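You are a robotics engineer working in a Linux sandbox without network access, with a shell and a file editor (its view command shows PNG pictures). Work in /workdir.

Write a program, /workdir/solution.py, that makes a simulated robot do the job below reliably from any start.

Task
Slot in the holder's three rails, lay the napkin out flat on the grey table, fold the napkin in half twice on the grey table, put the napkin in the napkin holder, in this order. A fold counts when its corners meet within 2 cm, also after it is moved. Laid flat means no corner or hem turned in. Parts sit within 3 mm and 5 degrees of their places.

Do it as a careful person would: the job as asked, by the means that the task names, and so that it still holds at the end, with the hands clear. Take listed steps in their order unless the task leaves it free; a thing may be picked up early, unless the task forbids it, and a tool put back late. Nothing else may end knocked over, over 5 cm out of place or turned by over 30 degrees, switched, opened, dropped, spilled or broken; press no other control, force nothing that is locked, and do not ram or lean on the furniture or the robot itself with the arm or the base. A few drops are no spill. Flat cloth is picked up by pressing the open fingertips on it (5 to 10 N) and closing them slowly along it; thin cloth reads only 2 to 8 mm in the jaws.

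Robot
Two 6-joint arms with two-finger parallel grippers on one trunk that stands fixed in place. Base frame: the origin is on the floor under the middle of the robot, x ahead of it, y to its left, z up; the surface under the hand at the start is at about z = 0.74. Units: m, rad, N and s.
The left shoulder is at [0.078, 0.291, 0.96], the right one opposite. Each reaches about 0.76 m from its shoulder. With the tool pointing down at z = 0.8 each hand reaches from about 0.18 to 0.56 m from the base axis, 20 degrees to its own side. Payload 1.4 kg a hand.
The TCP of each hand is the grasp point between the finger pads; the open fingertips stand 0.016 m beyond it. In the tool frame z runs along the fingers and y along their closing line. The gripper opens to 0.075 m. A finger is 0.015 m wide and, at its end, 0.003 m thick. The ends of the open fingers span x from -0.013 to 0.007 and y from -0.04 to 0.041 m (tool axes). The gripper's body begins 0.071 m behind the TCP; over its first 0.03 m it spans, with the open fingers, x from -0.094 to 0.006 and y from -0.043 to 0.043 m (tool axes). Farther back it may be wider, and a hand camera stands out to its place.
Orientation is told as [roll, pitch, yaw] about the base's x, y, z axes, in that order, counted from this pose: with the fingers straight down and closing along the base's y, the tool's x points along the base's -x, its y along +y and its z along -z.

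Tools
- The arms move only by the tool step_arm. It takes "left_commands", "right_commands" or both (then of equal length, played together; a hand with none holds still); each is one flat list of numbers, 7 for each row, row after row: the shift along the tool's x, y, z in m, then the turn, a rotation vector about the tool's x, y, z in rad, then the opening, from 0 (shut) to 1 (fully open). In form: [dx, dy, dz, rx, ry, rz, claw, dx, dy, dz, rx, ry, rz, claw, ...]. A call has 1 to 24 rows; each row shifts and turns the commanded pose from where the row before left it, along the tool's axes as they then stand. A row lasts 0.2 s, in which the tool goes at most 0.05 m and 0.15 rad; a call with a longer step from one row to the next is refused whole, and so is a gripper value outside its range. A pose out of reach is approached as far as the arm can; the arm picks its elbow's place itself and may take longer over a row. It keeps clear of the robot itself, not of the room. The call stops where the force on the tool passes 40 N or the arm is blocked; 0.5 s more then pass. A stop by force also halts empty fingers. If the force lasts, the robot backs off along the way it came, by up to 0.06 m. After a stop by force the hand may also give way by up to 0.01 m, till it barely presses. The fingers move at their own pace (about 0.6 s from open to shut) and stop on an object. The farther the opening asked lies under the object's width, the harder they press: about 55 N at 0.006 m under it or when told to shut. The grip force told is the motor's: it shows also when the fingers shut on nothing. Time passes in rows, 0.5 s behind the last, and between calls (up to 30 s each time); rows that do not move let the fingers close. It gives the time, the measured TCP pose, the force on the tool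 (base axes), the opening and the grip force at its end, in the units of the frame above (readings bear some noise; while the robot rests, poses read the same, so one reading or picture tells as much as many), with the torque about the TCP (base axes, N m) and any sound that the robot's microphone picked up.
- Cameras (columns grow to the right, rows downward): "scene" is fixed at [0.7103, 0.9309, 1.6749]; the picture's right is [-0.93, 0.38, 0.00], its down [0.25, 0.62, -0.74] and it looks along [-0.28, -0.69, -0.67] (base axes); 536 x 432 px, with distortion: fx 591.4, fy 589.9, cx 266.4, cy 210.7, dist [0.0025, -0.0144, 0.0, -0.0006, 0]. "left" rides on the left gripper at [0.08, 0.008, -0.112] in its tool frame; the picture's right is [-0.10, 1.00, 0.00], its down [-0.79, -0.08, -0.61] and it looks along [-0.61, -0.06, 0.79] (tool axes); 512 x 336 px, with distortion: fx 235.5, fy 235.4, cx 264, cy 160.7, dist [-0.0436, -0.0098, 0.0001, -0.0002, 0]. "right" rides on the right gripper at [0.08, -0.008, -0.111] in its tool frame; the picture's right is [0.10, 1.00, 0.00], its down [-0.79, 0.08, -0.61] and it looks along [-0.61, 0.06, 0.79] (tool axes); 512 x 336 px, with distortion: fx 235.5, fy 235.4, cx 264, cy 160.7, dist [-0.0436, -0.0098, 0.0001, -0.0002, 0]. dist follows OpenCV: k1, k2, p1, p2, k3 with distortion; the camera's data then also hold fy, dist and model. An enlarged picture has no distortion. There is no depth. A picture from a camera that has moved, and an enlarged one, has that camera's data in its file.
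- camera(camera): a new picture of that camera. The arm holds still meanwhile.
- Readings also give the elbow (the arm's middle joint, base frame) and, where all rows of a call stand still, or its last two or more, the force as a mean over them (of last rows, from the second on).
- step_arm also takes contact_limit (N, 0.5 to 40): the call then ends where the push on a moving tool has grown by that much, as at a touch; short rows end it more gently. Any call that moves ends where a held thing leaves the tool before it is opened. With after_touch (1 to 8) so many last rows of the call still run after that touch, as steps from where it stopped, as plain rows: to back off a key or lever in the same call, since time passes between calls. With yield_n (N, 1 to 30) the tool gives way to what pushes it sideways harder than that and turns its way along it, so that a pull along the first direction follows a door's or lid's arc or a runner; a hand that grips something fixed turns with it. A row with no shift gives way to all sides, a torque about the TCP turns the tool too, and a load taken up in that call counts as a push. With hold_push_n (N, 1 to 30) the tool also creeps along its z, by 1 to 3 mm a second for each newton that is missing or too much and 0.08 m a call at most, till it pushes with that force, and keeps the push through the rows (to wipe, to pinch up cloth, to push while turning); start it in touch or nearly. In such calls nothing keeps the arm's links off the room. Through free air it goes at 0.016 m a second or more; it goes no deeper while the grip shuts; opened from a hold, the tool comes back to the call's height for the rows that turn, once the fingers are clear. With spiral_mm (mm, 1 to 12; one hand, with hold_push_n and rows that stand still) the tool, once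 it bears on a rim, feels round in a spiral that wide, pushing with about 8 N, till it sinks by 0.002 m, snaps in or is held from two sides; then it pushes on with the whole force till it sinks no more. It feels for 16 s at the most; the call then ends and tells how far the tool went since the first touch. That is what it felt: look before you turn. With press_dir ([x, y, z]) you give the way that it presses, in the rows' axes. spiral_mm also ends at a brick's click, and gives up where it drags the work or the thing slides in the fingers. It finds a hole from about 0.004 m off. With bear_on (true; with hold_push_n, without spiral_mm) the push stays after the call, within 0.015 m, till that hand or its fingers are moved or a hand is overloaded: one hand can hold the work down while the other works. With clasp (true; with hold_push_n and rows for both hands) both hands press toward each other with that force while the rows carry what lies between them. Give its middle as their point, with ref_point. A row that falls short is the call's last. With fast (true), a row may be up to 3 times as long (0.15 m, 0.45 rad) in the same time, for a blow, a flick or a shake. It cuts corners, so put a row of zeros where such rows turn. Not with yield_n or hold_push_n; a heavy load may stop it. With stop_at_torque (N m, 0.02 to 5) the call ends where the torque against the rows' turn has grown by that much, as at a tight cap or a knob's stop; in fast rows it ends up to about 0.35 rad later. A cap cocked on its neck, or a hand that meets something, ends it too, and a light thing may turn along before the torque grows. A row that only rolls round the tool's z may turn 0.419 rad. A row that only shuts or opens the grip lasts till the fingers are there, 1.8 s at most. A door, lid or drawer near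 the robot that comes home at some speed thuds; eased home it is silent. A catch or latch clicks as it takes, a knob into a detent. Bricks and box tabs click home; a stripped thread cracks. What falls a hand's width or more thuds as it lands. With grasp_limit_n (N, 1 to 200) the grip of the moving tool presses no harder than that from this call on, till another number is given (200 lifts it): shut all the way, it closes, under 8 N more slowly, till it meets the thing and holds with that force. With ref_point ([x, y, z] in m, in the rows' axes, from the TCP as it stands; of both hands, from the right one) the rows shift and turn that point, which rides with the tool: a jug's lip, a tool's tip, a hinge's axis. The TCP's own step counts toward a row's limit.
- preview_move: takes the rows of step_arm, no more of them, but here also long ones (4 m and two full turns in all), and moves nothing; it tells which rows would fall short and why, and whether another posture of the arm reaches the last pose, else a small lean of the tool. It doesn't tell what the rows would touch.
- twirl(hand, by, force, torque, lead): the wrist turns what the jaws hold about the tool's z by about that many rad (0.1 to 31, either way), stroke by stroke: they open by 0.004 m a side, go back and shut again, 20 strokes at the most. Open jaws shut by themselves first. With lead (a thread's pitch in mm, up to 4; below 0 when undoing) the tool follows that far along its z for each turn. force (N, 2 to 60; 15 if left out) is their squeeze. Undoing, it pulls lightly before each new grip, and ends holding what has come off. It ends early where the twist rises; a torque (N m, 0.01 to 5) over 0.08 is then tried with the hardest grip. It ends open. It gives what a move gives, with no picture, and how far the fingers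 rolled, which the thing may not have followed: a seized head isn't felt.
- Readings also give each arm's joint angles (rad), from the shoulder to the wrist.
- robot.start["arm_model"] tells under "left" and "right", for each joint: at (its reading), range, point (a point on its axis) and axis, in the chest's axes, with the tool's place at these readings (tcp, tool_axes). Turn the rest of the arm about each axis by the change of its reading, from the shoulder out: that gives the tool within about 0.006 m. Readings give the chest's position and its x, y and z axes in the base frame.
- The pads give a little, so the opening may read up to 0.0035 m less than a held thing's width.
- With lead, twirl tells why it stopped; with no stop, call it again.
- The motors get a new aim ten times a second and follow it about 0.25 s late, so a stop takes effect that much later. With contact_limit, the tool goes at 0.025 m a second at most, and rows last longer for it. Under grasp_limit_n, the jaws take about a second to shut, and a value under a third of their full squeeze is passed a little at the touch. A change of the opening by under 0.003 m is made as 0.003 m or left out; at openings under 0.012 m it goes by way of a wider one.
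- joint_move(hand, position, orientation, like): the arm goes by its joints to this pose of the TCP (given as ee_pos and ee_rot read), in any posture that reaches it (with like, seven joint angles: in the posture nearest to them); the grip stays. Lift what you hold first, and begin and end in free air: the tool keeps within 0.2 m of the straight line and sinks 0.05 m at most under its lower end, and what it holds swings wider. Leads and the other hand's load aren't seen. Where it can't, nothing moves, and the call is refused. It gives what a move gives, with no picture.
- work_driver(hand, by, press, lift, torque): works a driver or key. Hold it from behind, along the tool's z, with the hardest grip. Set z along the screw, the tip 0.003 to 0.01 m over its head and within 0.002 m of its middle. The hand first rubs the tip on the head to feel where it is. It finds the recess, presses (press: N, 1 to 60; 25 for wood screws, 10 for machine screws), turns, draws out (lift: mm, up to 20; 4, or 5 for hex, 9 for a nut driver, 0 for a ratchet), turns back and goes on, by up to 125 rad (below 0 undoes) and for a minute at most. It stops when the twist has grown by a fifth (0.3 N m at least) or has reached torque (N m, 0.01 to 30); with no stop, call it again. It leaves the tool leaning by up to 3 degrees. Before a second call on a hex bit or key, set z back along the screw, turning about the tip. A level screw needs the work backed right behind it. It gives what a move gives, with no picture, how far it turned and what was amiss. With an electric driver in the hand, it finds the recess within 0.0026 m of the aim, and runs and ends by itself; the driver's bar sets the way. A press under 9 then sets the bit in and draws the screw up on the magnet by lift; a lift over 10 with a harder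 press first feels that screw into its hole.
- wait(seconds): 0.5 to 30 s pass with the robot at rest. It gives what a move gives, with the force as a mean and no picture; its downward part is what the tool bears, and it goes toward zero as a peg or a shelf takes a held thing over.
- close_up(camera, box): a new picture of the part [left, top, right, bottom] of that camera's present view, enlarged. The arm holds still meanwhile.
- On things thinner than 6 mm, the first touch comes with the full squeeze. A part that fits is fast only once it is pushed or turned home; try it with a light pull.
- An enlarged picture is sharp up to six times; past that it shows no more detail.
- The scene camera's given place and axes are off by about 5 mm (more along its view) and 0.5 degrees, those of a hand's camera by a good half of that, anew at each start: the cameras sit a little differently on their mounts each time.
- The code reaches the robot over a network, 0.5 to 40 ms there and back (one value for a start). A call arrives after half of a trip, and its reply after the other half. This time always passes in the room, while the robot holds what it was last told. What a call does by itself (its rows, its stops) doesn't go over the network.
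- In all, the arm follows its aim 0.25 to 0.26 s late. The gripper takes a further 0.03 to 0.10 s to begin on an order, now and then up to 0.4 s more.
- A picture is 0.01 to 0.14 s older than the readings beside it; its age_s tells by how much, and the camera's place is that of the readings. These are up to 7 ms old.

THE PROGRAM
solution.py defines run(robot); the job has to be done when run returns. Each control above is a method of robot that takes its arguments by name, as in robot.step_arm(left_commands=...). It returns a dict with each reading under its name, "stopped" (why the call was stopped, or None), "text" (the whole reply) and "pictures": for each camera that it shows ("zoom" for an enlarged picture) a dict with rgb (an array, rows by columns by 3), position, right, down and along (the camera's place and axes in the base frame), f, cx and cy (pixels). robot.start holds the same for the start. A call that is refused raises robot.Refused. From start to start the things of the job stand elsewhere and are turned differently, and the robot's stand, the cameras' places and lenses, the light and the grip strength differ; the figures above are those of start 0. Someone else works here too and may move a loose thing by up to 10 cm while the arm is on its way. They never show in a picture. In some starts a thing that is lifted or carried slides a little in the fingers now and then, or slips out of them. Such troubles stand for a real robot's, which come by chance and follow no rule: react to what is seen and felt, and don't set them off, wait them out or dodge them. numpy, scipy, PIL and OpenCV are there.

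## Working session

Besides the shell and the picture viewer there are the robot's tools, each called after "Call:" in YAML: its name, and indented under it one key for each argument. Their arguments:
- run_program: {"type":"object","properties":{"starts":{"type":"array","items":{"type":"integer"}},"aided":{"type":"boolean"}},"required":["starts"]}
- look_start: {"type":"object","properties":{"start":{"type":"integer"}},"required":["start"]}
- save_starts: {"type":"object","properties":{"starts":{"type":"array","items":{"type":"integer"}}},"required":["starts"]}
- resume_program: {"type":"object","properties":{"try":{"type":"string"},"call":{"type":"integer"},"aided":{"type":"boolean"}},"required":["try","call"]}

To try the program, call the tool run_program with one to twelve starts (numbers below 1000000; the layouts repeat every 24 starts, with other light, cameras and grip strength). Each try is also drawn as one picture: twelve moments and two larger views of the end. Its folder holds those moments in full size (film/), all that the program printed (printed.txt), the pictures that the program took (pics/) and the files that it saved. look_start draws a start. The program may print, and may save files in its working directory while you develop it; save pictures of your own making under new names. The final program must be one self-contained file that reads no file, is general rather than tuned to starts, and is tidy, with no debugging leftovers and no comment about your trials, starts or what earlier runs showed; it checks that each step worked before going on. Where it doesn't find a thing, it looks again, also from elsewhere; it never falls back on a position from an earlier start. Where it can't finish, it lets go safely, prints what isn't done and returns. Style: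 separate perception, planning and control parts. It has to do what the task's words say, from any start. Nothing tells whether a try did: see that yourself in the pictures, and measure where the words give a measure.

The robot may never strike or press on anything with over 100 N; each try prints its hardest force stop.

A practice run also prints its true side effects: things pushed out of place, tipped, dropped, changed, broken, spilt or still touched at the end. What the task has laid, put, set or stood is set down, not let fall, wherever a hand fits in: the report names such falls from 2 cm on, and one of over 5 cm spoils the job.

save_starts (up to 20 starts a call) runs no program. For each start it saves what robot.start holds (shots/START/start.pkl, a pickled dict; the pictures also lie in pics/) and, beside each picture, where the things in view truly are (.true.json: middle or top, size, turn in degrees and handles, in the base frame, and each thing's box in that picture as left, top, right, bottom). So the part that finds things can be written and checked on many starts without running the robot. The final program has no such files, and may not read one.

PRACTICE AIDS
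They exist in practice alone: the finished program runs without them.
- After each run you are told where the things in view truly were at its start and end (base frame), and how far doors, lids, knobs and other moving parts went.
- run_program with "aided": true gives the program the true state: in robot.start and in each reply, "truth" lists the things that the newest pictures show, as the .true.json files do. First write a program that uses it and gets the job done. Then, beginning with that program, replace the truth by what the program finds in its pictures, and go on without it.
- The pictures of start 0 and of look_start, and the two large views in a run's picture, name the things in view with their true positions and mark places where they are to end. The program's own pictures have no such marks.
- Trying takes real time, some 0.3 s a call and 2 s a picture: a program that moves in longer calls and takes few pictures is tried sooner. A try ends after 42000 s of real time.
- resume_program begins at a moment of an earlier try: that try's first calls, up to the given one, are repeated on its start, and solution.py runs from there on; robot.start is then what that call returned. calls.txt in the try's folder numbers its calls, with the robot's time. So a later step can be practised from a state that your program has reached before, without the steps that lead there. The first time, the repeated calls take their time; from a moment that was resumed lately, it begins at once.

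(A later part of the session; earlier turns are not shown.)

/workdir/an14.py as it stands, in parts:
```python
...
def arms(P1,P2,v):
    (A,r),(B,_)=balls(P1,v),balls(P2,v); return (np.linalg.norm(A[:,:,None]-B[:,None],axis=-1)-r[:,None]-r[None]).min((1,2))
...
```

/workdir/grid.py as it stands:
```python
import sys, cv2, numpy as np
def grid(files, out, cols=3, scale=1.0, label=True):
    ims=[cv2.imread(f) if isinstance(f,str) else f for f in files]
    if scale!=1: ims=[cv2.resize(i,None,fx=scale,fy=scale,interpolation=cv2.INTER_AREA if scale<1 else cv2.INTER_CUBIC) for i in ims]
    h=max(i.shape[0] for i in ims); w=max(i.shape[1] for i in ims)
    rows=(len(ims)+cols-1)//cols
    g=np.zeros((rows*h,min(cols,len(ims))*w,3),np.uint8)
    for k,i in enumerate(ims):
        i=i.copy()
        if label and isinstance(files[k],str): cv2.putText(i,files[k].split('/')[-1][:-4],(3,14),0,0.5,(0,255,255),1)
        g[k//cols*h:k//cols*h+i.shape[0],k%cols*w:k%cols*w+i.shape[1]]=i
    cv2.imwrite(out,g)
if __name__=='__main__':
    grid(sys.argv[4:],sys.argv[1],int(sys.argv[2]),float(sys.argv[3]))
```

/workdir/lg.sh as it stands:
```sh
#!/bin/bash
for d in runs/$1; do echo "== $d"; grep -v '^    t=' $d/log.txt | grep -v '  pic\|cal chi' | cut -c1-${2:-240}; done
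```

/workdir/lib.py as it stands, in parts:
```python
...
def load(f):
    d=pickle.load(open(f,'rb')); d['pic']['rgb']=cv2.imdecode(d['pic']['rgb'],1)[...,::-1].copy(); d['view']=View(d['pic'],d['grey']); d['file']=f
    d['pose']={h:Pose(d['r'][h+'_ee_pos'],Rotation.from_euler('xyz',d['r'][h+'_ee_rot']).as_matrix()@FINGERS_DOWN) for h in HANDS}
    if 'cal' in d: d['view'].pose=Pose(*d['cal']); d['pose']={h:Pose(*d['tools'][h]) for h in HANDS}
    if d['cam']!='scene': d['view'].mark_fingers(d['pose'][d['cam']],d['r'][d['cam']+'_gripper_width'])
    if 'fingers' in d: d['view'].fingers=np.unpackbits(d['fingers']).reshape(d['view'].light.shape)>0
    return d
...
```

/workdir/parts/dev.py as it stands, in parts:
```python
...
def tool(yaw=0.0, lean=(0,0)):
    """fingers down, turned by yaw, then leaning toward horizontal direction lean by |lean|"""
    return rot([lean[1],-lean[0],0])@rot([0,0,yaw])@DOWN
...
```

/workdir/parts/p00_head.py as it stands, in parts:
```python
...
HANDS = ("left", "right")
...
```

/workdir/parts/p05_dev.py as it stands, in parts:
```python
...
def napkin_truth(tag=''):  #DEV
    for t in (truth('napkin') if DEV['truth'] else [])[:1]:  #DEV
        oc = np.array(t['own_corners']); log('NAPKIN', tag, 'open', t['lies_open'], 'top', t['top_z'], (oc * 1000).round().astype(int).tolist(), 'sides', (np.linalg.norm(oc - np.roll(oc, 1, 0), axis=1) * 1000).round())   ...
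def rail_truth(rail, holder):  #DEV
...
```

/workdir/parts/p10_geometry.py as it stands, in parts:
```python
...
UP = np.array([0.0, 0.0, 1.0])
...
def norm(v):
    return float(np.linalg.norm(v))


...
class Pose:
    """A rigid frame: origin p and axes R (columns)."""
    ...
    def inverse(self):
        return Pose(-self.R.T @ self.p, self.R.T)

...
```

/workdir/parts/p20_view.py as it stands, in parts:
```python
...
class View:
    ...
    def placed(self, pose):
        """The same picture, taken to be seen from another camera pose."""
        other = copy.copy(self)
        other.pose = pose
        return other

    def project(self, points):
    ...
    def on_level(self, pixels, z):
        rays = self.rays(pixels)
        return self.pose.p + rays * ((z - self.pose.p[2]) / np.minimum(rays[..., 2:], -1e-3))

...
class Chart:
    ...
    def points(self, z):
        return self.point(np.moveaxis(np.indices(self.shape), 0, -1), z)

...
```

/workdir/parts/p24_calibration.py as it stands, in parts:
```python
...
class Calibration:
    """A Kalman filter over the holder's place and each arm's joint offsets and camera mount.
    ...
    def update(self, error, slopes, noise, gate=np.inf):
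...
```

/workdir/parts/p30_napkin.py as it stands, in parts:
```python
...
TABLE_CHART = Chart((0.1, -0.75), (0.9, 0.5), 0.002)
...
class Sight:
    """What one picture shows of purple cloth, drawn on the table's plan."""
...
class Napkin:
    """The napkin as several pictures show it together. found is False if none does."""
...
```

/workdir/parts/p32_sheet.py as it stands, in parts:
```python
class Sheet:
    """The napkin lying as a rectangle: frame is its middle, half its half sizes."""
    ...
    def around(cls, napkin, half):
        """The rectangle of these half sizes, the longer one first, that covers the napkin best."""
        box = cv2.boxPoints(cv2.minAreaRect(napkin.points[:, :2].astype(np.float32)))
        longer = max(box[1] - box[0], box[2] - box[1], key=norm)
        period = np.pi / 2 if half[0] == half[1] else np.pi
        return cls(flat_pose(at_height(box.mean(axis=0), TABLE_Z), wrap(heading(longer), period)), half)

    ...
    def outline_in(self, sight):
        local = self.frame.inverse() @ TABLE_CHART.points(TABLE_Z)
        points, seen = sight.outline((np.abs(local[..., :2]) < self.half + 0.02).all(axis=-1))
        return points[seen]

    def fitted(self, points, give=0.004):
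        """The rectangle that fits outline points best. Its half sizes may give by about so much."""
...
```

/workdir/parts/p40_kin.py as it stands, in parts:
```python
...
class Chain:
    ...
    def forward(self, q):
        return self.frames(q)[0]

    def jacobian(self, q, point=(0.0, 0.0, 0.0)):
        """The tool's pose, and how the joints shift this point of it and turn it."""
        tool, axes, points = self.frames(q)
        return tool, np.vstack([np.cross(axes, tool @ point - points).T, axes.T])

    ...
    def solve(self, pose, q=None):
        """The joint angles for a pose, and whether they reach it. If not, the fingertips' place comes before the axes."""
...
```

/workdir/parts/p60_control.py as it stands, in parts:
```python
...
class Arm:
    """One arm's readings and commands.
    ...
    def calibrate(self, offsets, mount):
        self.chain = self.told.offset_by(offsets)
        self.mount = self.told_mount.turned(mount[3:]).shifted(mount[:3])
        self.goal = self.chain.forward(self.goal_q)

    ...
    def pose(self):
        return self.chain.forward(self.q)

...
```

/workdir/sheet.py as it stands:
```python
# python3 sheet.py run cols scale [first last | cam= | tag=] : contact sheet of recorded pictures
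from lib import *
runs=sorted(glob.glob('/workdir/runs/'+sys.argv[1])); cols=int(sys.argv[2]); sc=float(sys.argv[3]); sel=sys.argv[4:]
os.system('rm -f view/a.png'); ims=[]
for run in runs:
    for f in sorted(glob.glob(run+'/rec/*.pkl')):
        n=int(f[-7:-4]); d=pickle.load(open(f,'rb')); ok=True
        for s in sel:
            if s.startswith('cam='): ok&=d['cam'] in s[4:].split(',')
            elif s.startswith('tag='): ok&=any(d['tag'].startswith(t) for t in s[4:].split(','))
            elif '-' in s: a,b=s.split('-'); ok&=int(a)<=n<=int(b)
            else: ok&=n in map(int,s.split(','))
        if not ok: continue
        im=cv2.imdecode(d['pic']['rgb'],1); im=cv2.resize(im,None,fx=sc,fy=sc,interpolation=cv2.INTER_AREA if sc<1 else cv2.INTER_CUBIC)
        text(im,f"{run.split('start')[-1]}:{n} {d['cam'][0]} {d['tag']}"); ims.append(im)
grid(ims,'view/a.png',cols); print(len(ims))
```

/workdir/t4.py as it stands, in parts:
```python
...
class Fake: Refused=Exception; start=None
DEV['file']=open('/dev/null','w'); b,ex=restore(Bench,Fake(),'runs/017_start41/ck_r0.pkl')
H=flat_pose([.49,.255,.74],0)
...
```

Call:
resume_program:
  try: "020_start24"
  call: 142
  aided: true

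```text
start 24: the program ran to its end; ended at 234 s after 28 calls; force stops 0; side effects: none; picture: runs/030_start24/film.png
truly, at the start (base frame, m): rhinestone rail middle [0.286, 0.281, 0.752], turned -99.0 degrees; rhinestone rail middle [0.338, 0.253, 0.752], turned 87.0 degrees; rhinestone rail middle [0.372, 0.257, 0.752], turned -89.0 degrees; napkin middle [0.458, -0.135, 0.755], its own corners [[0.472, -0.083, 0.741], [0.554, -0.101, 0.756], [0.523, -0.224, 0.741], [0.333, -0.131, 0.741]], 37% lying open; grey table top [0.595, -0.02, 0.74], turned -90.0 degrees; napkin holder top [0.54, 0.255, 0.748], turned -90.0 degrees; napkin holder middle [0.54, 0.255, 0.766], turned -90.0 degrees; little drawer middle [0.344, 0.505, 0.755], turned -90.0 degrees; little drawer middle [0.499, 0.465, 0.755], turned -90.0 degrees
truly, at the end (base frame, m): rhinestone rail middle [0.286, 0.281, 0.752], turned -99.0 degrees; rhinestone rail middle [0.338, 0.253, 0.752], turned 87.0 degrees; rhinestone rail middle [0.372, 0.257, 0.752], turned -89.0 degrees; napkin middle [0.382, -0.1, 0.739], its own corners [[0.226, 0.063, 0.711], [0.537, 0.068, 0.749], [0.55, -0.255, 0.748], [0.241, -0.27, 0.722]], 94% lying open; grey table top [0.595, -0.02, 0.74], turned -90.0 degrees; napkin holder middle [0.54, 0.255, 0.766], turned -90.0 degrees; red tape gun middle [0.449, -0.526, 0.769], turned 10.0 degrees; little drawer middle [0.499, 0.465, 0.755], turned -90.0 degrees
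```

```bash
cd /workdir && ./lg.sh '030*'; python sheet.py 030_start24 4 0.8
```

```text
== runs/030_start24
NAPKIN ear0 open 0.98 top 0.756 [[241, 97, 743], [566, 93, 753], [576, -228, 749], [277, -232, 741]] sides [331. 325. 321. 299.]
NAPKIN curl0 open 0.98 top 0.756 [[241, 97, 743], [566, 93, 753], [576, -228, 749], [277, -232, 741]] sides [331. 325. 321. 299.]
[(array([ 0.2668, -0.229 ,  0.741 ]), 2.8745166444042405), (array([ 0.302 , -0.2426,  0.741 ]), 4.139521503931178), (array([0.2663, 0.1026, 0.741 ]), 3.981974004491074), (array([0.2359, 0.0903, 0.741 ]), 2.003014231042218)]
  SPREAD tilt -1.07 [-13.8925 -14.526    1.3037]
NAPKIN ear1 open 0.94 top 0.753 [[225, 62, 711], [535, 67, 753], [550, -255, 748], [240, -270, 722]] sides [333. 313. 322. 311.]
  SPREAD tilt 2.72 [16.6513 18.3262  0.2641]
NAPKIN curl1 open 0.94 top 0.749 [[226, 63, 711], [537, 68, 749], [550, -255, 748], [241, -270, 722]] sides [334. 313. 323. 310.]
CHECKPOINT end call 170
10
```

View /workdir/view/a.png

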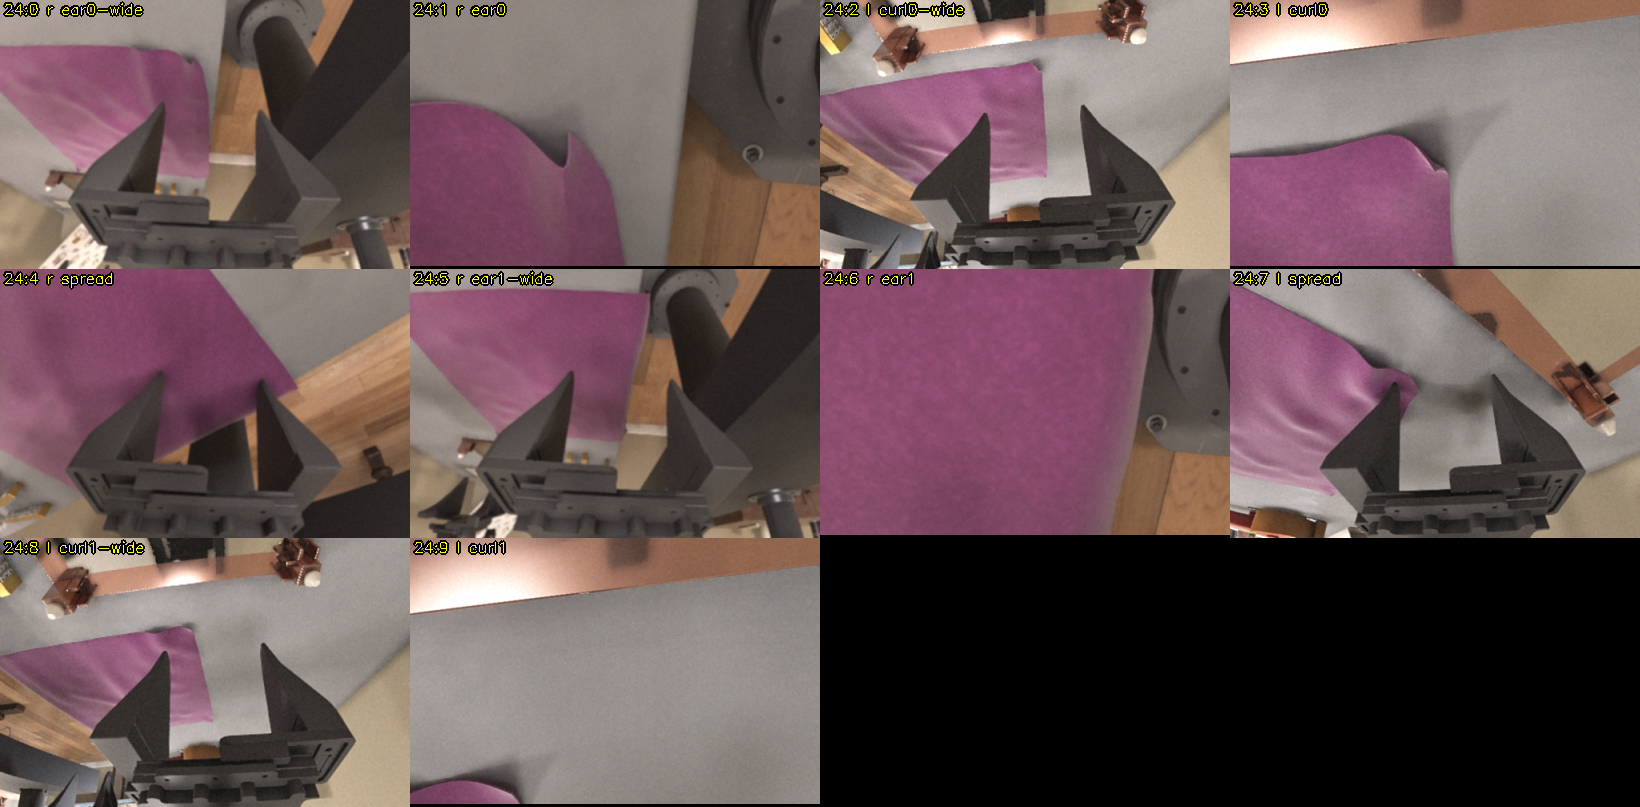

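```bash
cd /workdir && grep -h "NAPKIN round\|NAPKIN hang" runs/021_start30/log.txt runs/021_start31/log.txt runs/021_start41/log.txt runs/021_start24/log.txt runs/021_start44/log.txt | sed 's/NAPKIN //; s/yaws \[[^]]*\]//' | cut -c1-200
```

```text
round 0 area 0.0336 open 0.32 top 0.804 [[470, -215, 741], [519, -275, 741], [443, -365, 741], [340, -149, 742]] sides [146.  77. 118. 239.]
hang span 0.272 away False neat True  open 0.1 top 1.082 [[592, -35, 793], [633, -346, 777], [603, -360, 1059], [595, -65, 1049]] sides [258. 314. 284. 295.]
round 1 area 0.1042 open 0.93 top 0.766 [[537, -23, 742], [567, -353, 741], [270, -381, 741], [213, -63, 742]] sides [326. 331. 298. 323.]
hang span 0.284 away True neat True  open 0.1 top 1.081 [[280, -71, 1052], [293, -369, 1056], [277, -377, 784], [260, -59, 763]] sides [290. 298. 273. 319.]
round 2 area 0.1035 open 0.93 top 0.768 [[599, -33, 741], [609, -359, 741], [307, -385, 741], [276, -56, 742]] sides [324. 326. 303. 330.]
hang span 0.312 away False neat True  open 0.12 top 1.081 [[606, -27, 809], [613, -352, 785], [601, -377, 1049], [593, -46, 1052]] sides [244. 326. 265. 331.]
round 3 area 0.0916 open 0.9 top 0.764 [[535, -33, 741], [558, -363, 741], [223, -380, 741], [271, -57, 741]] sides [265. 331. 335. 327.]
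hang span 0.309 away True neat False  open 0.1 top 1.083 [[283, -5, 833], [283, -329, 787], [274, -386, 1052], [280, -67, 1038]] sides [214. 327. 271. 319.]
round 4 area 0.0750 open 0.68 top 0.769 [[362, -49, 741], [334, -364, 741], [554, -376, 741], [513, -86, 741]] sides [155. 316. 220. 293.]
hang span 0.306 away False neat True  open 0.11 top 1.098 [[589, -41, 1077], [611, -374, 1071], [617, -355, 807], [568, -46, 833]] sides [245. 334. 265. 314.]
round 5 area 0.0945 open 0.84 top 0.759 [[267, -48, 751], [307, -374, 741], [566, -346, 741], [496, -35, 741]] sides [230. 329. 261. 319.]
round 0 area 0.0358 open 0.34 top 0.8 [[411, -120, 741], [461, -184, 754], [333, -252, 746], [279, -39, 741]] sides [155.  82. 145. 220.]
hang span 0.324 away False neat True  open 0.1 top 1.089 [[590, 40, 795], [625, -272, 813], [590, -260, 1069], [590, 61, 1054]] sides [260. 314. 259. 321.]
round 1 area 0.1005 open 0.87 top 0.763 [[557, 43, 747], [551, -286, 741], [297, -279, 746], [295, 45, 741]] sides [262. 329. 254. 324.]
hang span 0.297 away True neat True  open 0.11 top 1.091 [[269, 57, 1083], [284, -260, 1068], [281, -275, 811], [269, 48, 784]] sides [299. 318. 257. 324.]
round 2 area 0.0851 open 0.73 top 0.762 [[542, 45, 759], [528, -247, 741], [345, -269, 743], [353, 57, 741]] sides [190. 293. 184. 326.]
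hang span 0.327 away False neat True  open 0.13 top 1.087 [[610, 55, 833], [590, -264, 840], [591, -266, 1080], [585, 43, 1069]] sides [238. 320. 240. 309.]
round 3 area 0.1037 open 0.9 top 0.749 [[517, 63, 749], [531, -261, 741], [267, -272, 743], [255, 55, 741]] sides [262. 324. 264. 327.]
hang span 0.299 away True neat True  open 0.09 top 1.084 [[273, 54, 1068], [298, -256, 1061], [286, -258, 789], [257, 64, 784]] sides [285. 311. 272. 323.]
round 4 area 0.0989 open 0.86 top 0.763 [[547, 64, 741], [606, -250, 741], [334, -279, 743], [307, 48, 741]] sides [241. 319. 274. 328.]
hang span 0.327 away False neat True  open 0.08 top 1.083 [[593, 56, 829], [606, -268, 823], [597, -259, 1067], [585, 46, 1065]] sides [236. 324. 244. 305.]
round 5 area 0.1042 open 0.89 top 0.751 [[528, 56, 741], [540, -270, 741], [269, -270, 743], [258, 47, 740]] sides [270. 326. 271. 317.]
round 0 area 0.0363 open 0.35 top 0.795 [[387, -126, 741], [464, -155, 742], [461, -287, 741], [244, -162, 741]] sides [147.  82. 132. 250.]
hang span 0.310 away True neat False  open 0.19 top 1.1 [[278, 72, 1062], [319, 86, 998], [290, -228, 1059], [261, -54, 844]] sides [252.  77. 321. 278.]
round 1 area 0.0431 open 0.41 top 0.782 [[529, 69, 741], [490, 72, 741], [566, -199, 747], [339, -43, 748]] sides [221.  39. 282. 275.]
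hang span 0.269 away True neat False  open 0.11 top 1.094 [[265, 23, 1014], [271, -57, 802], [295, -247, 981], [256, -65, 969]] sides [ 99. 227. 262. 187.]
round 2 area 0.0610 open 0.57 top 0.772 [[465, 51, 751], [329, -72, 745], [582, -279, 741], [474, -85, 759]] sides [137. 183. 327. 223.]
hang span 0.281 away False neat True  open 0.17 top 1.091 [[617, 62, 802], [593, 96, 1055], [575, -224, 1079], [593, -158, 918]] sides [250. 256. 321. 175.]
round 3 area 0.1005 open 0.89 top 0.764 [[546, 76, 741], [216, 93, 741], [228, -233, 746], [500, -248, 741]] sides [327. 330. 326. 272.]
hang span 0.313 away True neat True  open 0.08 top 1.085 [[291, 100, 1062], [281, 96, 785], [279, -227, 789], [292, -234, 1054]] sides [334. 277. 323. 265.]
round 4 area 0.0939 open 0.84 top 0.771 [[576, 91, 741], [300, 99, 741], [301, -227, 744], [595, -215, 741]] sides [307. 276. 326. 294.]
hang span 0.292 away False neat True  open 0.12 top 1.089 [[609, 85, 798], [595, 93, 1056], [586, -200, 1049], [594, -232, 816]] sides [318. 259. 293. 235.]
round 5 area 0.1061 open 0.94 top 0.758 [[543, 71, 743], [213, 92, 741], [197, -220, 747], [486, -249, 744]] sides [325. 331. 312. 290.]
round 0 area 0.0377 open 0.37 top 0.79 [[472, -83, 741], [554, -101, 756], [523, -224, 741], [333, -131, 741]] sides [147.  85. 128. 212.]
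hang span 0.213 away True neat False  open 0.16 top 1.101 [[311, 82, 1011], [299, -10, 977], [297, -206, 1045], [251, -26, 873]] sides [185.  99. 207. 253.]
round 1 area 0.0585 open 0.53 top 0.785 [[580, 66, 741], [559, -5, 741], [582, -218, 741], [372, -17, 741]] sides [224.  74. 214. 291.]
hang span 0.296 away True neat False  open 0.11 top 1.089 [[280, 57, 802], [274, -227, 839], [248, -214, 1042], [291, 107, 1058]] sides [261. 286. 205. 324.]
round 2 area 0.0821 open 0.74 top 0.761 [[346, 76, 741], [372, -247, 741], [541, -209, 742], [577, 112, 741]] sides [234. 324. 173. 323.]
hang span 0.300 away False neat True  open 0.12 top 1.088 [[647, 105, 1037], [639, -217, 1061], [657, -197, 801], [669, 113, 822]] sides [216. 323. 261. 311.]
round 3 area 0.1015 open 0.91 top 0.755 [[277, 113, 741], [270, -199, 741], [581, -195, 746], [557, 123, 752]] sides [280. 312. 311. 319.]
hang span 0.297 away True neat True  open 0.1 top 1.089 [[268, 133, 820], [283, -186, 798], [290, -219, 1064], [294, 99, 1065]] sides [249. 320. 268. 318.]
round 4 area 0.0988 open 0.89 top 0.758 [[351, 129, 741], [316, -178, 741], [619, -215, 741], [615, 82, 741]] sides [268. 309. 305. 297.]
hang span 0.315 away True neat True  open 0.13 top 1.089 [[240, 166, 873], [288, -134, 812], [280, -229, 1058], [283, 91, 1066]] sides [211. 310. 264. 320.]
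round 5 area 0.0850 open 0.75 top 0.764 [[370, 152, 760], [334, -129, 741], [573, -225, 741], [579, 85, 748]] sides [220. 284. 258. 310.]
round 0 area 0.0364 open 0.35 top 0.793 [[523, -132, 741], [594, -176, 741], [490, -309, 741], [362, -108, 741]] sides [163.  84. 169. 238.]
hang span 0.264 away False neat True  open 0.12 top 1.108 [[643, -6, 798], [675, -214, 835], [636, -249, 1078], [643, 25, 1058]] sides [262. 214. 249. 275.]
round 1 area 0.0865 open 0.78 top 0.773 [[591, 24, 741], [556, -190, 741], [302, -233, 741], [256, 24, 741]] sides [335. 217. 258. 261.]
hang span 0.251 away True neat True  open 0.09 top 1.093 [[274, 23, 1053], [270, -212, 1093], [266, -243, 811], [260, 25, 782]] sides [271. 238. 284. 270.]
round 2 area 0.0848 open 0.75 top 0.77 [[582, 17, 741], [620, -207, 755], [351, -262, 740], [310, 30, 741]] sides [272. 228. 275. 295.]
hang span 0.293 away True neat False  open 0.07 top 1.094 [[282, 19, 791], [276, -291, 806], [278, -275, 1082], [275, 33, 1051]] sides [260. 310. 276. 310.]
round 3 area 0.0918 open 0.82 top 0.769 [[340, 30, 741], [356, -290, 749], [611, -265, 753], [583, 27, 742]] sides [243. 320. 256. 294.]
hang span 0.293 away False neat True  open 0.12 top 1.086 [[650, 40, 1062], [643, -272, 1048], [648, -271, 813], [660, 46, 799]] sides [263. 312. 235. 318.]
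round 4 area 0.0958 open 0.86 top 0.757 [[264, 40, 741], [280, -287, 741], [543, -298, 742], [567, 28, 741]] sides [303. 327. 263. 327.]
round 5 area 0.0983 open 0.88 top 0.758 [[270, 27, 741], [282, -298, 744], [559, -303, 741], [575, 22, 741]] sides [305. 325. 277. 325.]
```

```bash
cd /workdir && python sheet.py 021_start31 6 0.6 tag=low,shut,hang,laid,smoothed 14-26 && cp view/a.png view/b.png && python sheet.py 021_start30 6 0.6 tag=low,shut,hang,laid,smoothed 14-26 && python - <<'E'
import cv2,numpy as np
a=cv2.imread('/workdir/view/a.png');b=cv2.imread('/workdir/view/b.png'); w=max(a.shape[1],b.shape[1])
p=lambda i:np.pad(i,((0,0),(0,w-i.shape[1]),(0,0))); cv2.imwrite('/workdir/view/a.png',np.vstack([p(b),p(a)]))
E
```

```text
9
9
```

View /workdir/view/a.png

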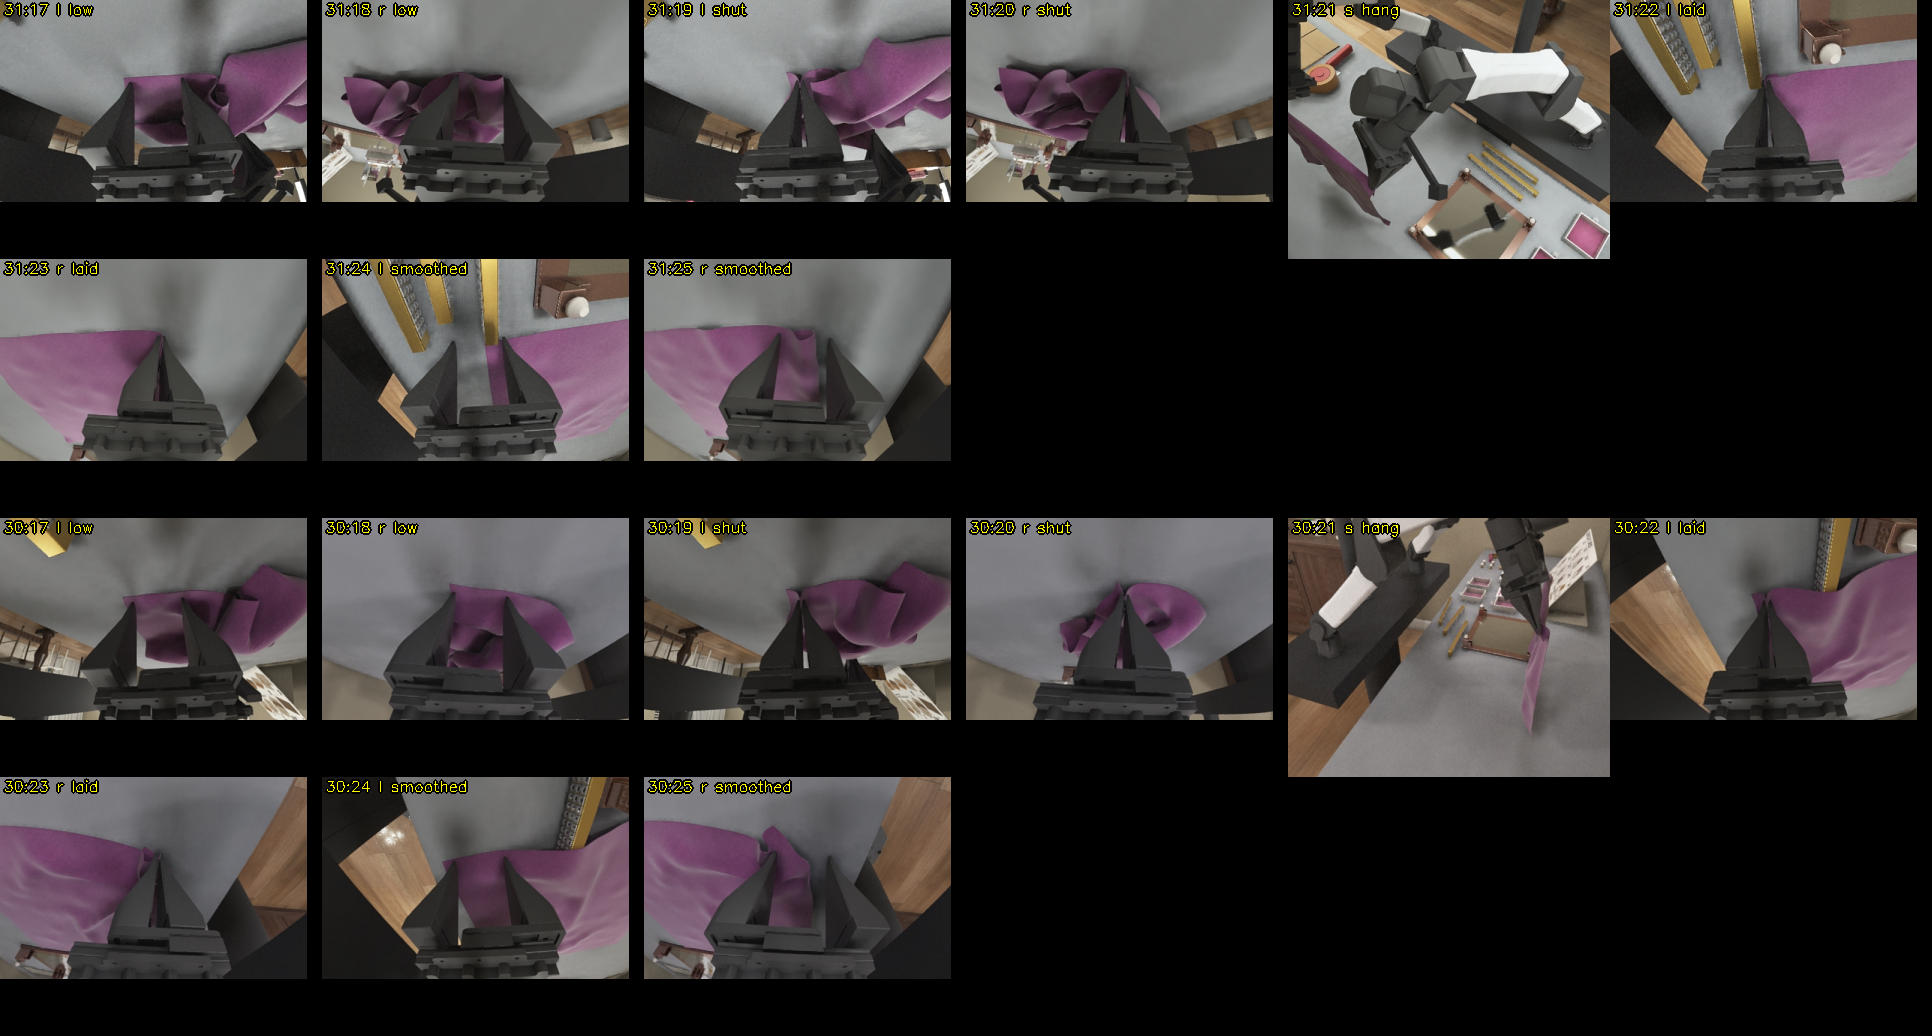

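```bash
cd /workdir && cat > t16.py <<'E'
from lib import *
for run in sorted(glob.glob('runs/'+sys.argv[1])):
    for f in sorted(glob.glob(run+'/rec/*.pkl')):
        d=pickle.load(open(f,'rb'))
        if not d['tag'].startswith('survey') or d['cam']=='scene': continue
        T=[t for t in d['truth'] if t['name']=='napkin']
        if not T or T[0]['lies_open']<.85: continue
        d=load(f); s=Sight(d['view']); n=Napkin([s]); C=np.array(T[0]['corners'])
        tr=Sheet.around(type('N',(),dict(points=C)),(.165,.165)); P=tr.outline_in(s); sh=tr.fitted(P,.03)
        L=tr.frame.inverse()@C; th=[np.abs(L[:,0]).mean()*2,np.abs(L[:,1]).mean()*2]
        print(run[-2:],f[-7:-4],d['cam'],len(P),'shift',((sh.frame.p-tr.frame.p)*1000).round()[:2],'size',(sh.half*2000).round(),'true',(np.array(th)*1000).round(),'z',T[0]['top_z'])
E
python t16.py '021_*'
```

```text
24 052 left 608 shift [ 6. -5.] size [304. 331.] true [305. 323.] z 0.755
24 053 right 617 shift [-0. -6.] size [310. 326.] true [305. 323.] z 0.755
24 054 left 413 shift [-5. -6.] size [330. 328.] true [305. 323.] z 0.755
24 066 left 527 shift [-6. -7.] size [301. 329.] true [296. 318.] z 0.758
24 067 right 650 shift [-9. -3.] size [301. 328.] true [296. 318.] z 0.758
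24 068 left 635 shift [-23.   1.] size [328. 336.] true [296. 318.] z 0.758
30 026 left 628 shift [-4. -0.] size [323. 319.] true [312. 327.] z 0.766
30 027 right 637 shift [-6. -2.] size [321. 328.] true [312. 327.] z 0.766
30 028 right 220 shift [-8.  2.] size [330. 330.] true [312. 327.] z 0.766
30 040 left 710 shift [-8.  0.] size [318. 320.] true [313. 328.] z 0.768
30 041 right 729 shift [-10.   0.] size [313. 331.] true [313. 328.] z 0.768
30 042 right 245 shift [-15.   4.] size [329. 330.] true [313. 328.] z 0.768
30 054 left 589 shift [16. -4.] size [293. 330.] true [308. 324.] z 0.764
30 055 right 635 shift [-1. -8.] size [320. 331.] true [308. 324.] z 0.764
30 056 right 173 shift [-3. -5.] size [330. 330.] true [308. 324.] z 0.764
31 026 left 737 shift [24.  3.] size [294. 333.] true [288. 330.] z 0.763
31 027 right 612 shift [-14. -17.] size [284. 315.] true [288. 330.] z 0.763
31 062 left 603 shift [24.  4.] size [299. 333.] true [294. 330.] z 0.749
31 063 right 601 shift [-11. -17.] size [294. 318.] true [294. 330.] z 0.749
31 064 left 430 shift [7. 6.] size [331. 332.] true [294. 330.] z 0.749
31 076 left 779 shift [15.  2.] size [280. 334.] true [287. 328.] z 0.763
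31 077 right 698 shift [ -6. -19.] size [293. 319.] true [287. 328.] z 0.763
31 078 left 486 shift [12.  5.] size [274. 331.] true [287. 328.] z 0.763
31 090 left 641 shift [19.  7.] size [297. 332.] true [295. 331.] z 0.751
31 091 right 607 shift [-13. -17.] size [295. 318.] true [295. 331.] z 0.751
31 092 left 413 shift [4. 7.] size [330. 330.] true [295. 331.] z 0.751
41 054 left 701 shift [ 7. 15.] size [328. 303.] true [301. 325.] z 0.764
41 055 right 653 shift [-1.  4.] size [315. 309.] true [301. 325.] z 0.764
41 080 left 633 shift [7. 6.] size [325. 325.] true [316. 321.] z 0.758
41 081 right 632 shift [-2. -4.] size [317. 325.] true [316. 321.] z 0.758
44 065 left 597 shift [ 1. -3.] size [296. 335.] true [283. 326.] z 0.757
44 066 right 604 shift [ 4. -8.] size [280. 326.] true [283. 326.] z 0.757
44 082 left 617 shift [ 3. -0.] size [301. 332.] true [291. 325.] z 0.758
44 083 right 628 shift [ 0. -6.] size [290. 324.] true [291. 325.] z 0.758
```

```bash
cd /workdir && cat > t17.py <<'E'
from lib import *
log=lambda *a:None
def skew(v): return np.cross(v,np.eye(3)).T
def add_matches(self,views,points):
    slopes=np.zeros((2*len(points[0]),len(self.state))); noise=np.kron(np.eye(len(points[0])),np.diag([.003,.003])**2)
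    for sign,view,seen in zip((1,-1),views,points):
        arm=view.arm; tool,joints=arm.chain.jacobian(view.q,arm.mount.p)
        moves=np.vstack([(np.eye(3)-np.outer(ray,UP)/ray[2])[:2]@np.c_[np.eye(3),-skew(ray)] for ray in seen-view.pose.p])
        slopes[:,self.part[arm]]+=sign*moves@np.c_[joints,np.kron(np.eye(2),tool.R)]
        noise+=moves@joints@np.diag(self.JOINT_NOISE**2)@(moves@joints).T
    e=(points[1]-points[0])[:,:2].ravel(); chi=e@np.linalg.solve(slopes@self.spread@slopes.T+noise,e)
    self.update(e,slopes,noise,gate=25+4*len(e)); return chi,len(e)
for run in sorted(glob.glob('runs/'+sys.argv[1])):
    ck=pickle.load(open(run+'/ck_r0.pkl','rb')); arms={h:Arm(h,ck['start']) for h in HANDS}
    c=Calibration(list(arms.values()),Pose()); c.state,c.spread=ck['state'].copy(),ck['spread'].copy()
    for a in arms.values():
        a.calibrate(c.state[c.part[a]][:6],c.state[c.part[a]][6:])
        i=c.part[a].start; c.spread[i:i+6,i:i+6]+=np.eye(6)*float(sys.argv[2])**2
    group=[]; tag=None; out=[]
    def cur(v): v.pose=v.arm.chain.forward(v.q)@v.arm.mount; return v
    for f in sorted(glob.glob(run+'/rec/*.pkl')):
        d=pickle.load(open(f,'rb'))
        if d['cam']=='scene' or not d['tag'].startswith(('survey','hover')):
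            if d['tag']=='low': group=[]
            continue
        d=load(f); v=d['view']; v.arm=arms[d['cam']]; v.q=d['qs'][d['cam']]; old=v.pose; cur(v); s=Sight(v); n=Napkin([s],TABLE_CHART.points(0)[...,1]>c.state[1]+.127)
        if not n.found: continue
        v.marks=[(v.project(k.point),k.inward) for k in n.corners if k.flaw<3.0]
        T=[t for t in d['truth'] if t['name']=='napkin']
        def err(pose):
            if not T or not v.marks: return []
            P=v.placed(pose).on_level(np.array([m[0] for m in v.marks]),.741); C=np.array(T[0]['own_corners']); C=C[C[:,2]<.744]
            P0=v.on_level(np.array([m[0] for m in v.marks]),.741)
            return [(P[i]-C[np.linalg.norm(C-P0[i],axis=1).argmin()])[:2] for i in range(len(P)) if len(C) and np.linalg.norm(C-P0[i],axis=1).min()<.028]
        chis=[]
        for u in group:
            cur(u); cur(v); M=[(u.on_level(a,.741),v.on_level(b,.741)) for a,ia in u.marks for b,ib in v.marks if ia@ib>.9 and norm(u.on_level(a,.741)-v.on_level(b,.741))<.05]
            if M: chis.append('%.0f/%d'%add_matches(c,(u,v),np.array(M).transpose(1,0,2)))
        group.append(v); cur(v)
        if d['tag'].startswith('survey') and err(old): out.append(f"{d['cam'][0]}{np.round(np.mean(err(old),0)*1000).astype(int)}>{np.round(np.mean(err(v.pose),0)*1000).astype(int)}{chis[:1]}".replace("'",''))
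    print(run[-2:],' '.join(out[:14]))
E
python t17.py '021_*' 0.005
```

```text
  cal chi 0.0 err [0. 0. 0.]
  cal chi 0.0 err [0. 0. 0.]
  cal chi 76.9 err [-0.8  1.3 -7.1 35.2]
  cal chi 1.1 err [-3.  -5.2]
  cal chi 13.5 err [-11.4   8.7   3.2  23.8]
  cal chi 0.1 err [-1.  -0.4]
  cal chi 2.7 err [-5.4 -8. ]
  cal chi 2.0 err [-8.2  2.2]
  cal chi 0.7 err [-0.5  2.4 -2.8  1.3]
  cal chi 0.3 err [-0.8  4. ]
  cal chi 0.3 err [-2.2 -1.3]
  cal chi 0.8 err [3.5 3.4]
  cal chi 0.4 err [3.5 0.1]
  cal chi 22.1 err [  1.3 -29.2]
  cal chi 0.8 err [-2.1  4.4]
  cal chi 0.9 err [-0.6  7.5]
  cal chi 0.3 err [2.1 1.7]
24 r[19 17]>[19 17][] r[  2 -12]>[  2 -12][] l[  7 -13]>[  5 -14][] r[2 5]>[ 3 -6][13/4] l[-17  -6]>[-16   1][] l[-7  5]>[-6  9][] r[-9 -6]>[-10 -10][22/2] l[ 2 15]>[-2 19][1/2]
  cal chi 0.0 err [0. 0. 0.]
  cal chi 0.0 err [0. 0. 0.]
  cal chi 0.2 err [2.  0.9]
  cal chi 6.0 err [25.4 -8. ]
  cal chi 7.8 err [  7.  -22.1]
  cal chi 1.7 err [ 3.5 -9.1]
  cal chi 0.2 err [-0.2  1.9]
  cal chi 0.0 err [ 0.6 -0.2]
  cal chi 0.5 err [-2.1 -3.3]
  cal chi 1.7 err [-2.2 -2.3  0.3  2.8]
  cal chi 4.0 err [-6.3 12.2]
  cal chi 6.0 err [ 12.  -11.1]
25 r[-3  5]>[-3  5][] r[-13  23]>[-12  22][] l[10 12]>[-2 18][6/2] r[-4  8]>[2 7][8/2]
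  cal chi 0.0 err [0. 0. 0.]
  cal chi 0.0 err [0. 0. 0.]
  cal chi 1.3 err [-5.2 -2.4 -3.3 -1. ]
  cal chi 0.0 err [ 0.1 -0.7]
  cal chi 0.2 err [ 3.4 -1.9]
  cal chi 0.2 err [ 2.1 -0.4]
  cal chi 0.9 err [ 3.  -7.4]
  cal chi 0.9 err [ 3.3 -2.3]
  cal chi 1.8 err [11.9  1.6  1.8  0.6]
  cal chi 0.3 err [2.  1.5]
  cal chi 0.2 err [2.1 0.2]
  cal chi 0.1 err [1.9 0.8]
  cal chi 0.1 err [0.7 0.8]
  cal chi 0.1 err [-1.7  0.1]
  cal chi 1.8 err [-2.8 -0.1  3.7 -1.2]
  cal chi 0.4 err [ 0.1 -4.6]
30 l[4 0]>[4 0][] r[-3 -8]>[-3 -8][] l[-2 -4]>[-4 -3][] r[-5 -7]>[-5 -7][] r[ 0 -4]>[ 0 -4][] l[-3 -3]>[-3 -1][] r[-4 -8]>[-2 -7][1/2] r[-4 -7]>[-4 -5][] r[-7 -7]>[-4 -6][] r[-2 -5]>[-2 -4][] l[ 1 -7]>[-2 -6][] r[-2 -7]>[ 0 -5][0/2] r[-7 -9]>[-5 -7][0/2]
  cal chi 0.0 err [0. 0. 0.]
  cal chi 0.0 err [0. 0. 0.]
  cal chi 1.9 err [-5.2 -1.5 -4.5 -2.7]
  cal chi 3.6 err [-3.   8.2]
  cal chi 52.1 err [ 15.9   1.4 -28.3   2.1]
  cal chi 11.4 err [31.6 15. ]
  cal chi 18.3 err [ -1.2  11.2 -19.5  12.2]
  cal chi 4.3 err [-12.4   0.1]
  cal chi 5.0 err [-12.7   3.8]
  cal chi 17.8 err [ -6.4  -0.5 -20.9  11.1]
  cal chi 0.3 err [-1.2 -2. ]
  cal chi 0.4 err [ 3.3 -1.2]
  cal chi 11.6 err [-14.5  11.9]
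  cal chi 8.1 err [ 1.4  3.  15.5  5. ]
  cal chi 3.9 err [ -3.8 -12. ]
  cal chi 0.2 err [-1.2  2. ]
  cal chi 1.3 err [ 0.4 -7. ]
  cal chi 3.3 err [ 3.4  2.8 -4.3  3. ]
  cal chi 2.5 err [-2.1 -8.6 -1.2 -2.4]
  cal chi 1.3 err [-2.7 -4.3]
  cal chi 0.2 err [-1.1  2.3]
  cal chi 1.1 err [ 1.3 -6. ]
  cal chi 2.7 err [-8.3 -1.4]
  cal chi 2.0 err [-6.3  0.5]
  cal chi 2.5 err [-1.6 -9.4]
  cal chi 0.5 err [1.7 2.5]
  cal chi 2.8 err [-6.5 10.5]
31 l[17 -4]>[17 -4][] l[-19  -1]>[-23   0][] r[-14  -8]>[-22  -4][] l[-7 -5]>[-22  -3][] r[  7 -28]>[ 14 -18][18/4] r[-11  -3]>[-7  6][4/2] r[-3 -2]>[-1  3][2/4] l[14 15]>[-3  8][] l[15  8]>[-5  1][] r[-10  -5]>[-9  4][3/2] l[23 13]>[-9  7][0/2]
  cal chi 0.0 err [0. 0. 0.]
  cal chi 0.0 err [0. 0. 0.]
  cal chi 19.8 err [-24.4 -11.4]
  cal chi 0.8 err [-5.1 -6.7]
  cal chi 0.6 err [-1.7  4.4]
  cal chi 0.5 err [0.2 5.2]
  cal chi 0.0 err [-0.8 -0.2]
  cal chi 2.4 err [ 5.8 -7. ]
  cal chi 0.3 err [ 0.1 -2.3]
  cal chi 1.5 err [3.8 7.3]
  cal chi 0.4 err [-0.3 -3.1]
  cal chi 0.0 err [0.7 0.5]
34 l[-3 -1]>[-6  2][] r[ 2 -2]>[ 7 -2][1/2] l[-1  2]>[-5  0][] l[ 3 -5]>[-2  2][] r[-3 -1]>[-1  2][0/2]
  cal chi 0.0 err [0. 0. 0.]
  cal chi 0.0 err [0. 0. 0.]
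  cal chi 2.7 err [-9.  18.2]
  cal chi 0.1 err [-0.1  1.4]
  cal chi 0.0 err [-0.6  1. ]
  cal chi 1.1 err [ 2.2 -3.8]
  cal chi 1.0 err [5.5 0.5]
  cal chi 17.0 err [17.7 20.7]
  cal chi 0.1 err [-1.5  0.4]
  cal chi 0.3 err [-1.9  2.7]
  cal chi 0.8 err [ 4.4 -0.9]
  cal chi 1.1 err [-4.7 -0.6]
  cal chi 2.7 err [-0.2 -8.5]
  cal chi 0.4 err [-2.1 -2.7]
  cal chi 1.9 err [-2.7 -3.8  4.  -7.5]
  cal chi 3.6 err [ 7.7 -7. ]
  cal chi 4.4 err [ 8.6 -3.9]
39 l[10 -6]>[10 -6][] l[-1 -7]>[-4 -1][] r[3 7]>[5 6][1/2] r[ 7 13]>[0 7][17/2] l[ 3 -6]>[1 1][] l[ 2 -2]>[-1  5][] r[13  8]>[12  3][0/2] l[7 7]>[ 4 13][] r[27  9]>[23  5][] l[11 -5]>[7 6][]
  cal chi 0.0 err [0. 0. 0.]
  cal chi 0.0 err [0. 0. 0.]
  cal chi 0.9 err [-6.5 -5.7]
  cal chi 0.4 err [ 0.1 -5.5 -0.6 -1.7]
  cal chi 0.9 err [ 2.1 -3.1 -3.3  0.4]
  cal chi 0.7 err [-3.1 -5. ]
  cal chi 0.2 err [-0.9 -1.9]
  cal chi 0.1 err [-1.7  1.1]
  cal chi 0.3 err [1.5 2.7]
  cal chi 1.6 err [ 6.6 -3.7  3.1 -2.4]
  cal chi 0.1 err [0.9 0.5]
  cal chi 0.3 err [-1.5  1.9]
  cal chi 0.5 err [-2.9  2.3]
  cal chi 0.8 err [-4.1  0.9]
  cal chi 3.1 err [-1.5 -2.2 -3.   7.4]
  cal chi 0.2 err [ 2.3 -0. ]
  cal chi 0.6 err [2.7 2.6]
  cal chi 1.1 err [3.  3.5]
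  cal chi 0.5 err [ 2.7 -2.4]
  cal chi 0.1 err [-0.7  0.2  0.5 -0.5]
  cal chi 3.3 err [  0.8 -10.8]
  cal chi 0.1 err [-1.   0.5]
  cal chi 2.2 err [-1.4  8.6]
  cal chi 3.7 err [-0.9 11.8]
41 l[7 3]>[7 3][] r[ 1 -5]>[ 3 -5][1/2] r[-5 -5]>[-4 -7][] l[0 1]>[ 3 -2][] r[-6 -5]>[ 0 -6][] l[2 0]>[ 6 -2][] r[ -3 -11]>[  6 -10][3/2] l[0 1]>[ 3 -2][]
  cal chi 0.0 err [0. 0. 0.]
  cal chi 0.0 err [0. 0. 0.]
  cal chi 3.1 err [-3.5 -4.6  4.  -4.9]
  cal chi 319.5 err [ 41.7  21.6 -12.8 -30.3]
  cal chi 0.3 err [-1.8 -2.3]
  cal chi 4.2 err [  4.  -18.1]
  cal chi 0.4 err [-2.9 -1. ]
  cal chi 0.3 err [-0.8 -2.2]
  cal chi 0.0 err [-0.1  0. ]
  cal chi 0.4 err [-0.9 -2.5]
  cal chi 0.2 err [-0.8 -2.3]
  cal chi 0.2 err [-1.3  1.2]
  cal chi 0.2 err [-1.4 -1.7]
  cal chi 0.7 err [-0.7 -4. ]
  cal chi 1.3 err [-3.1  8.4]
44 l[ 1 -2]>[ 1 -2][] r[ -7 -17]>[ -7 -17][] l[-1 -3]>[-1 -2][] l[ 0 -1]>[-2 -4][] l[0 0]>[-2 -4][] r[ -1 -11]>[-2 -4][0/2] l[ 0 -3]>[-3 -5][] r[0 3]>[0 6][] l[ 0 -1]>[-3 -3][]
```

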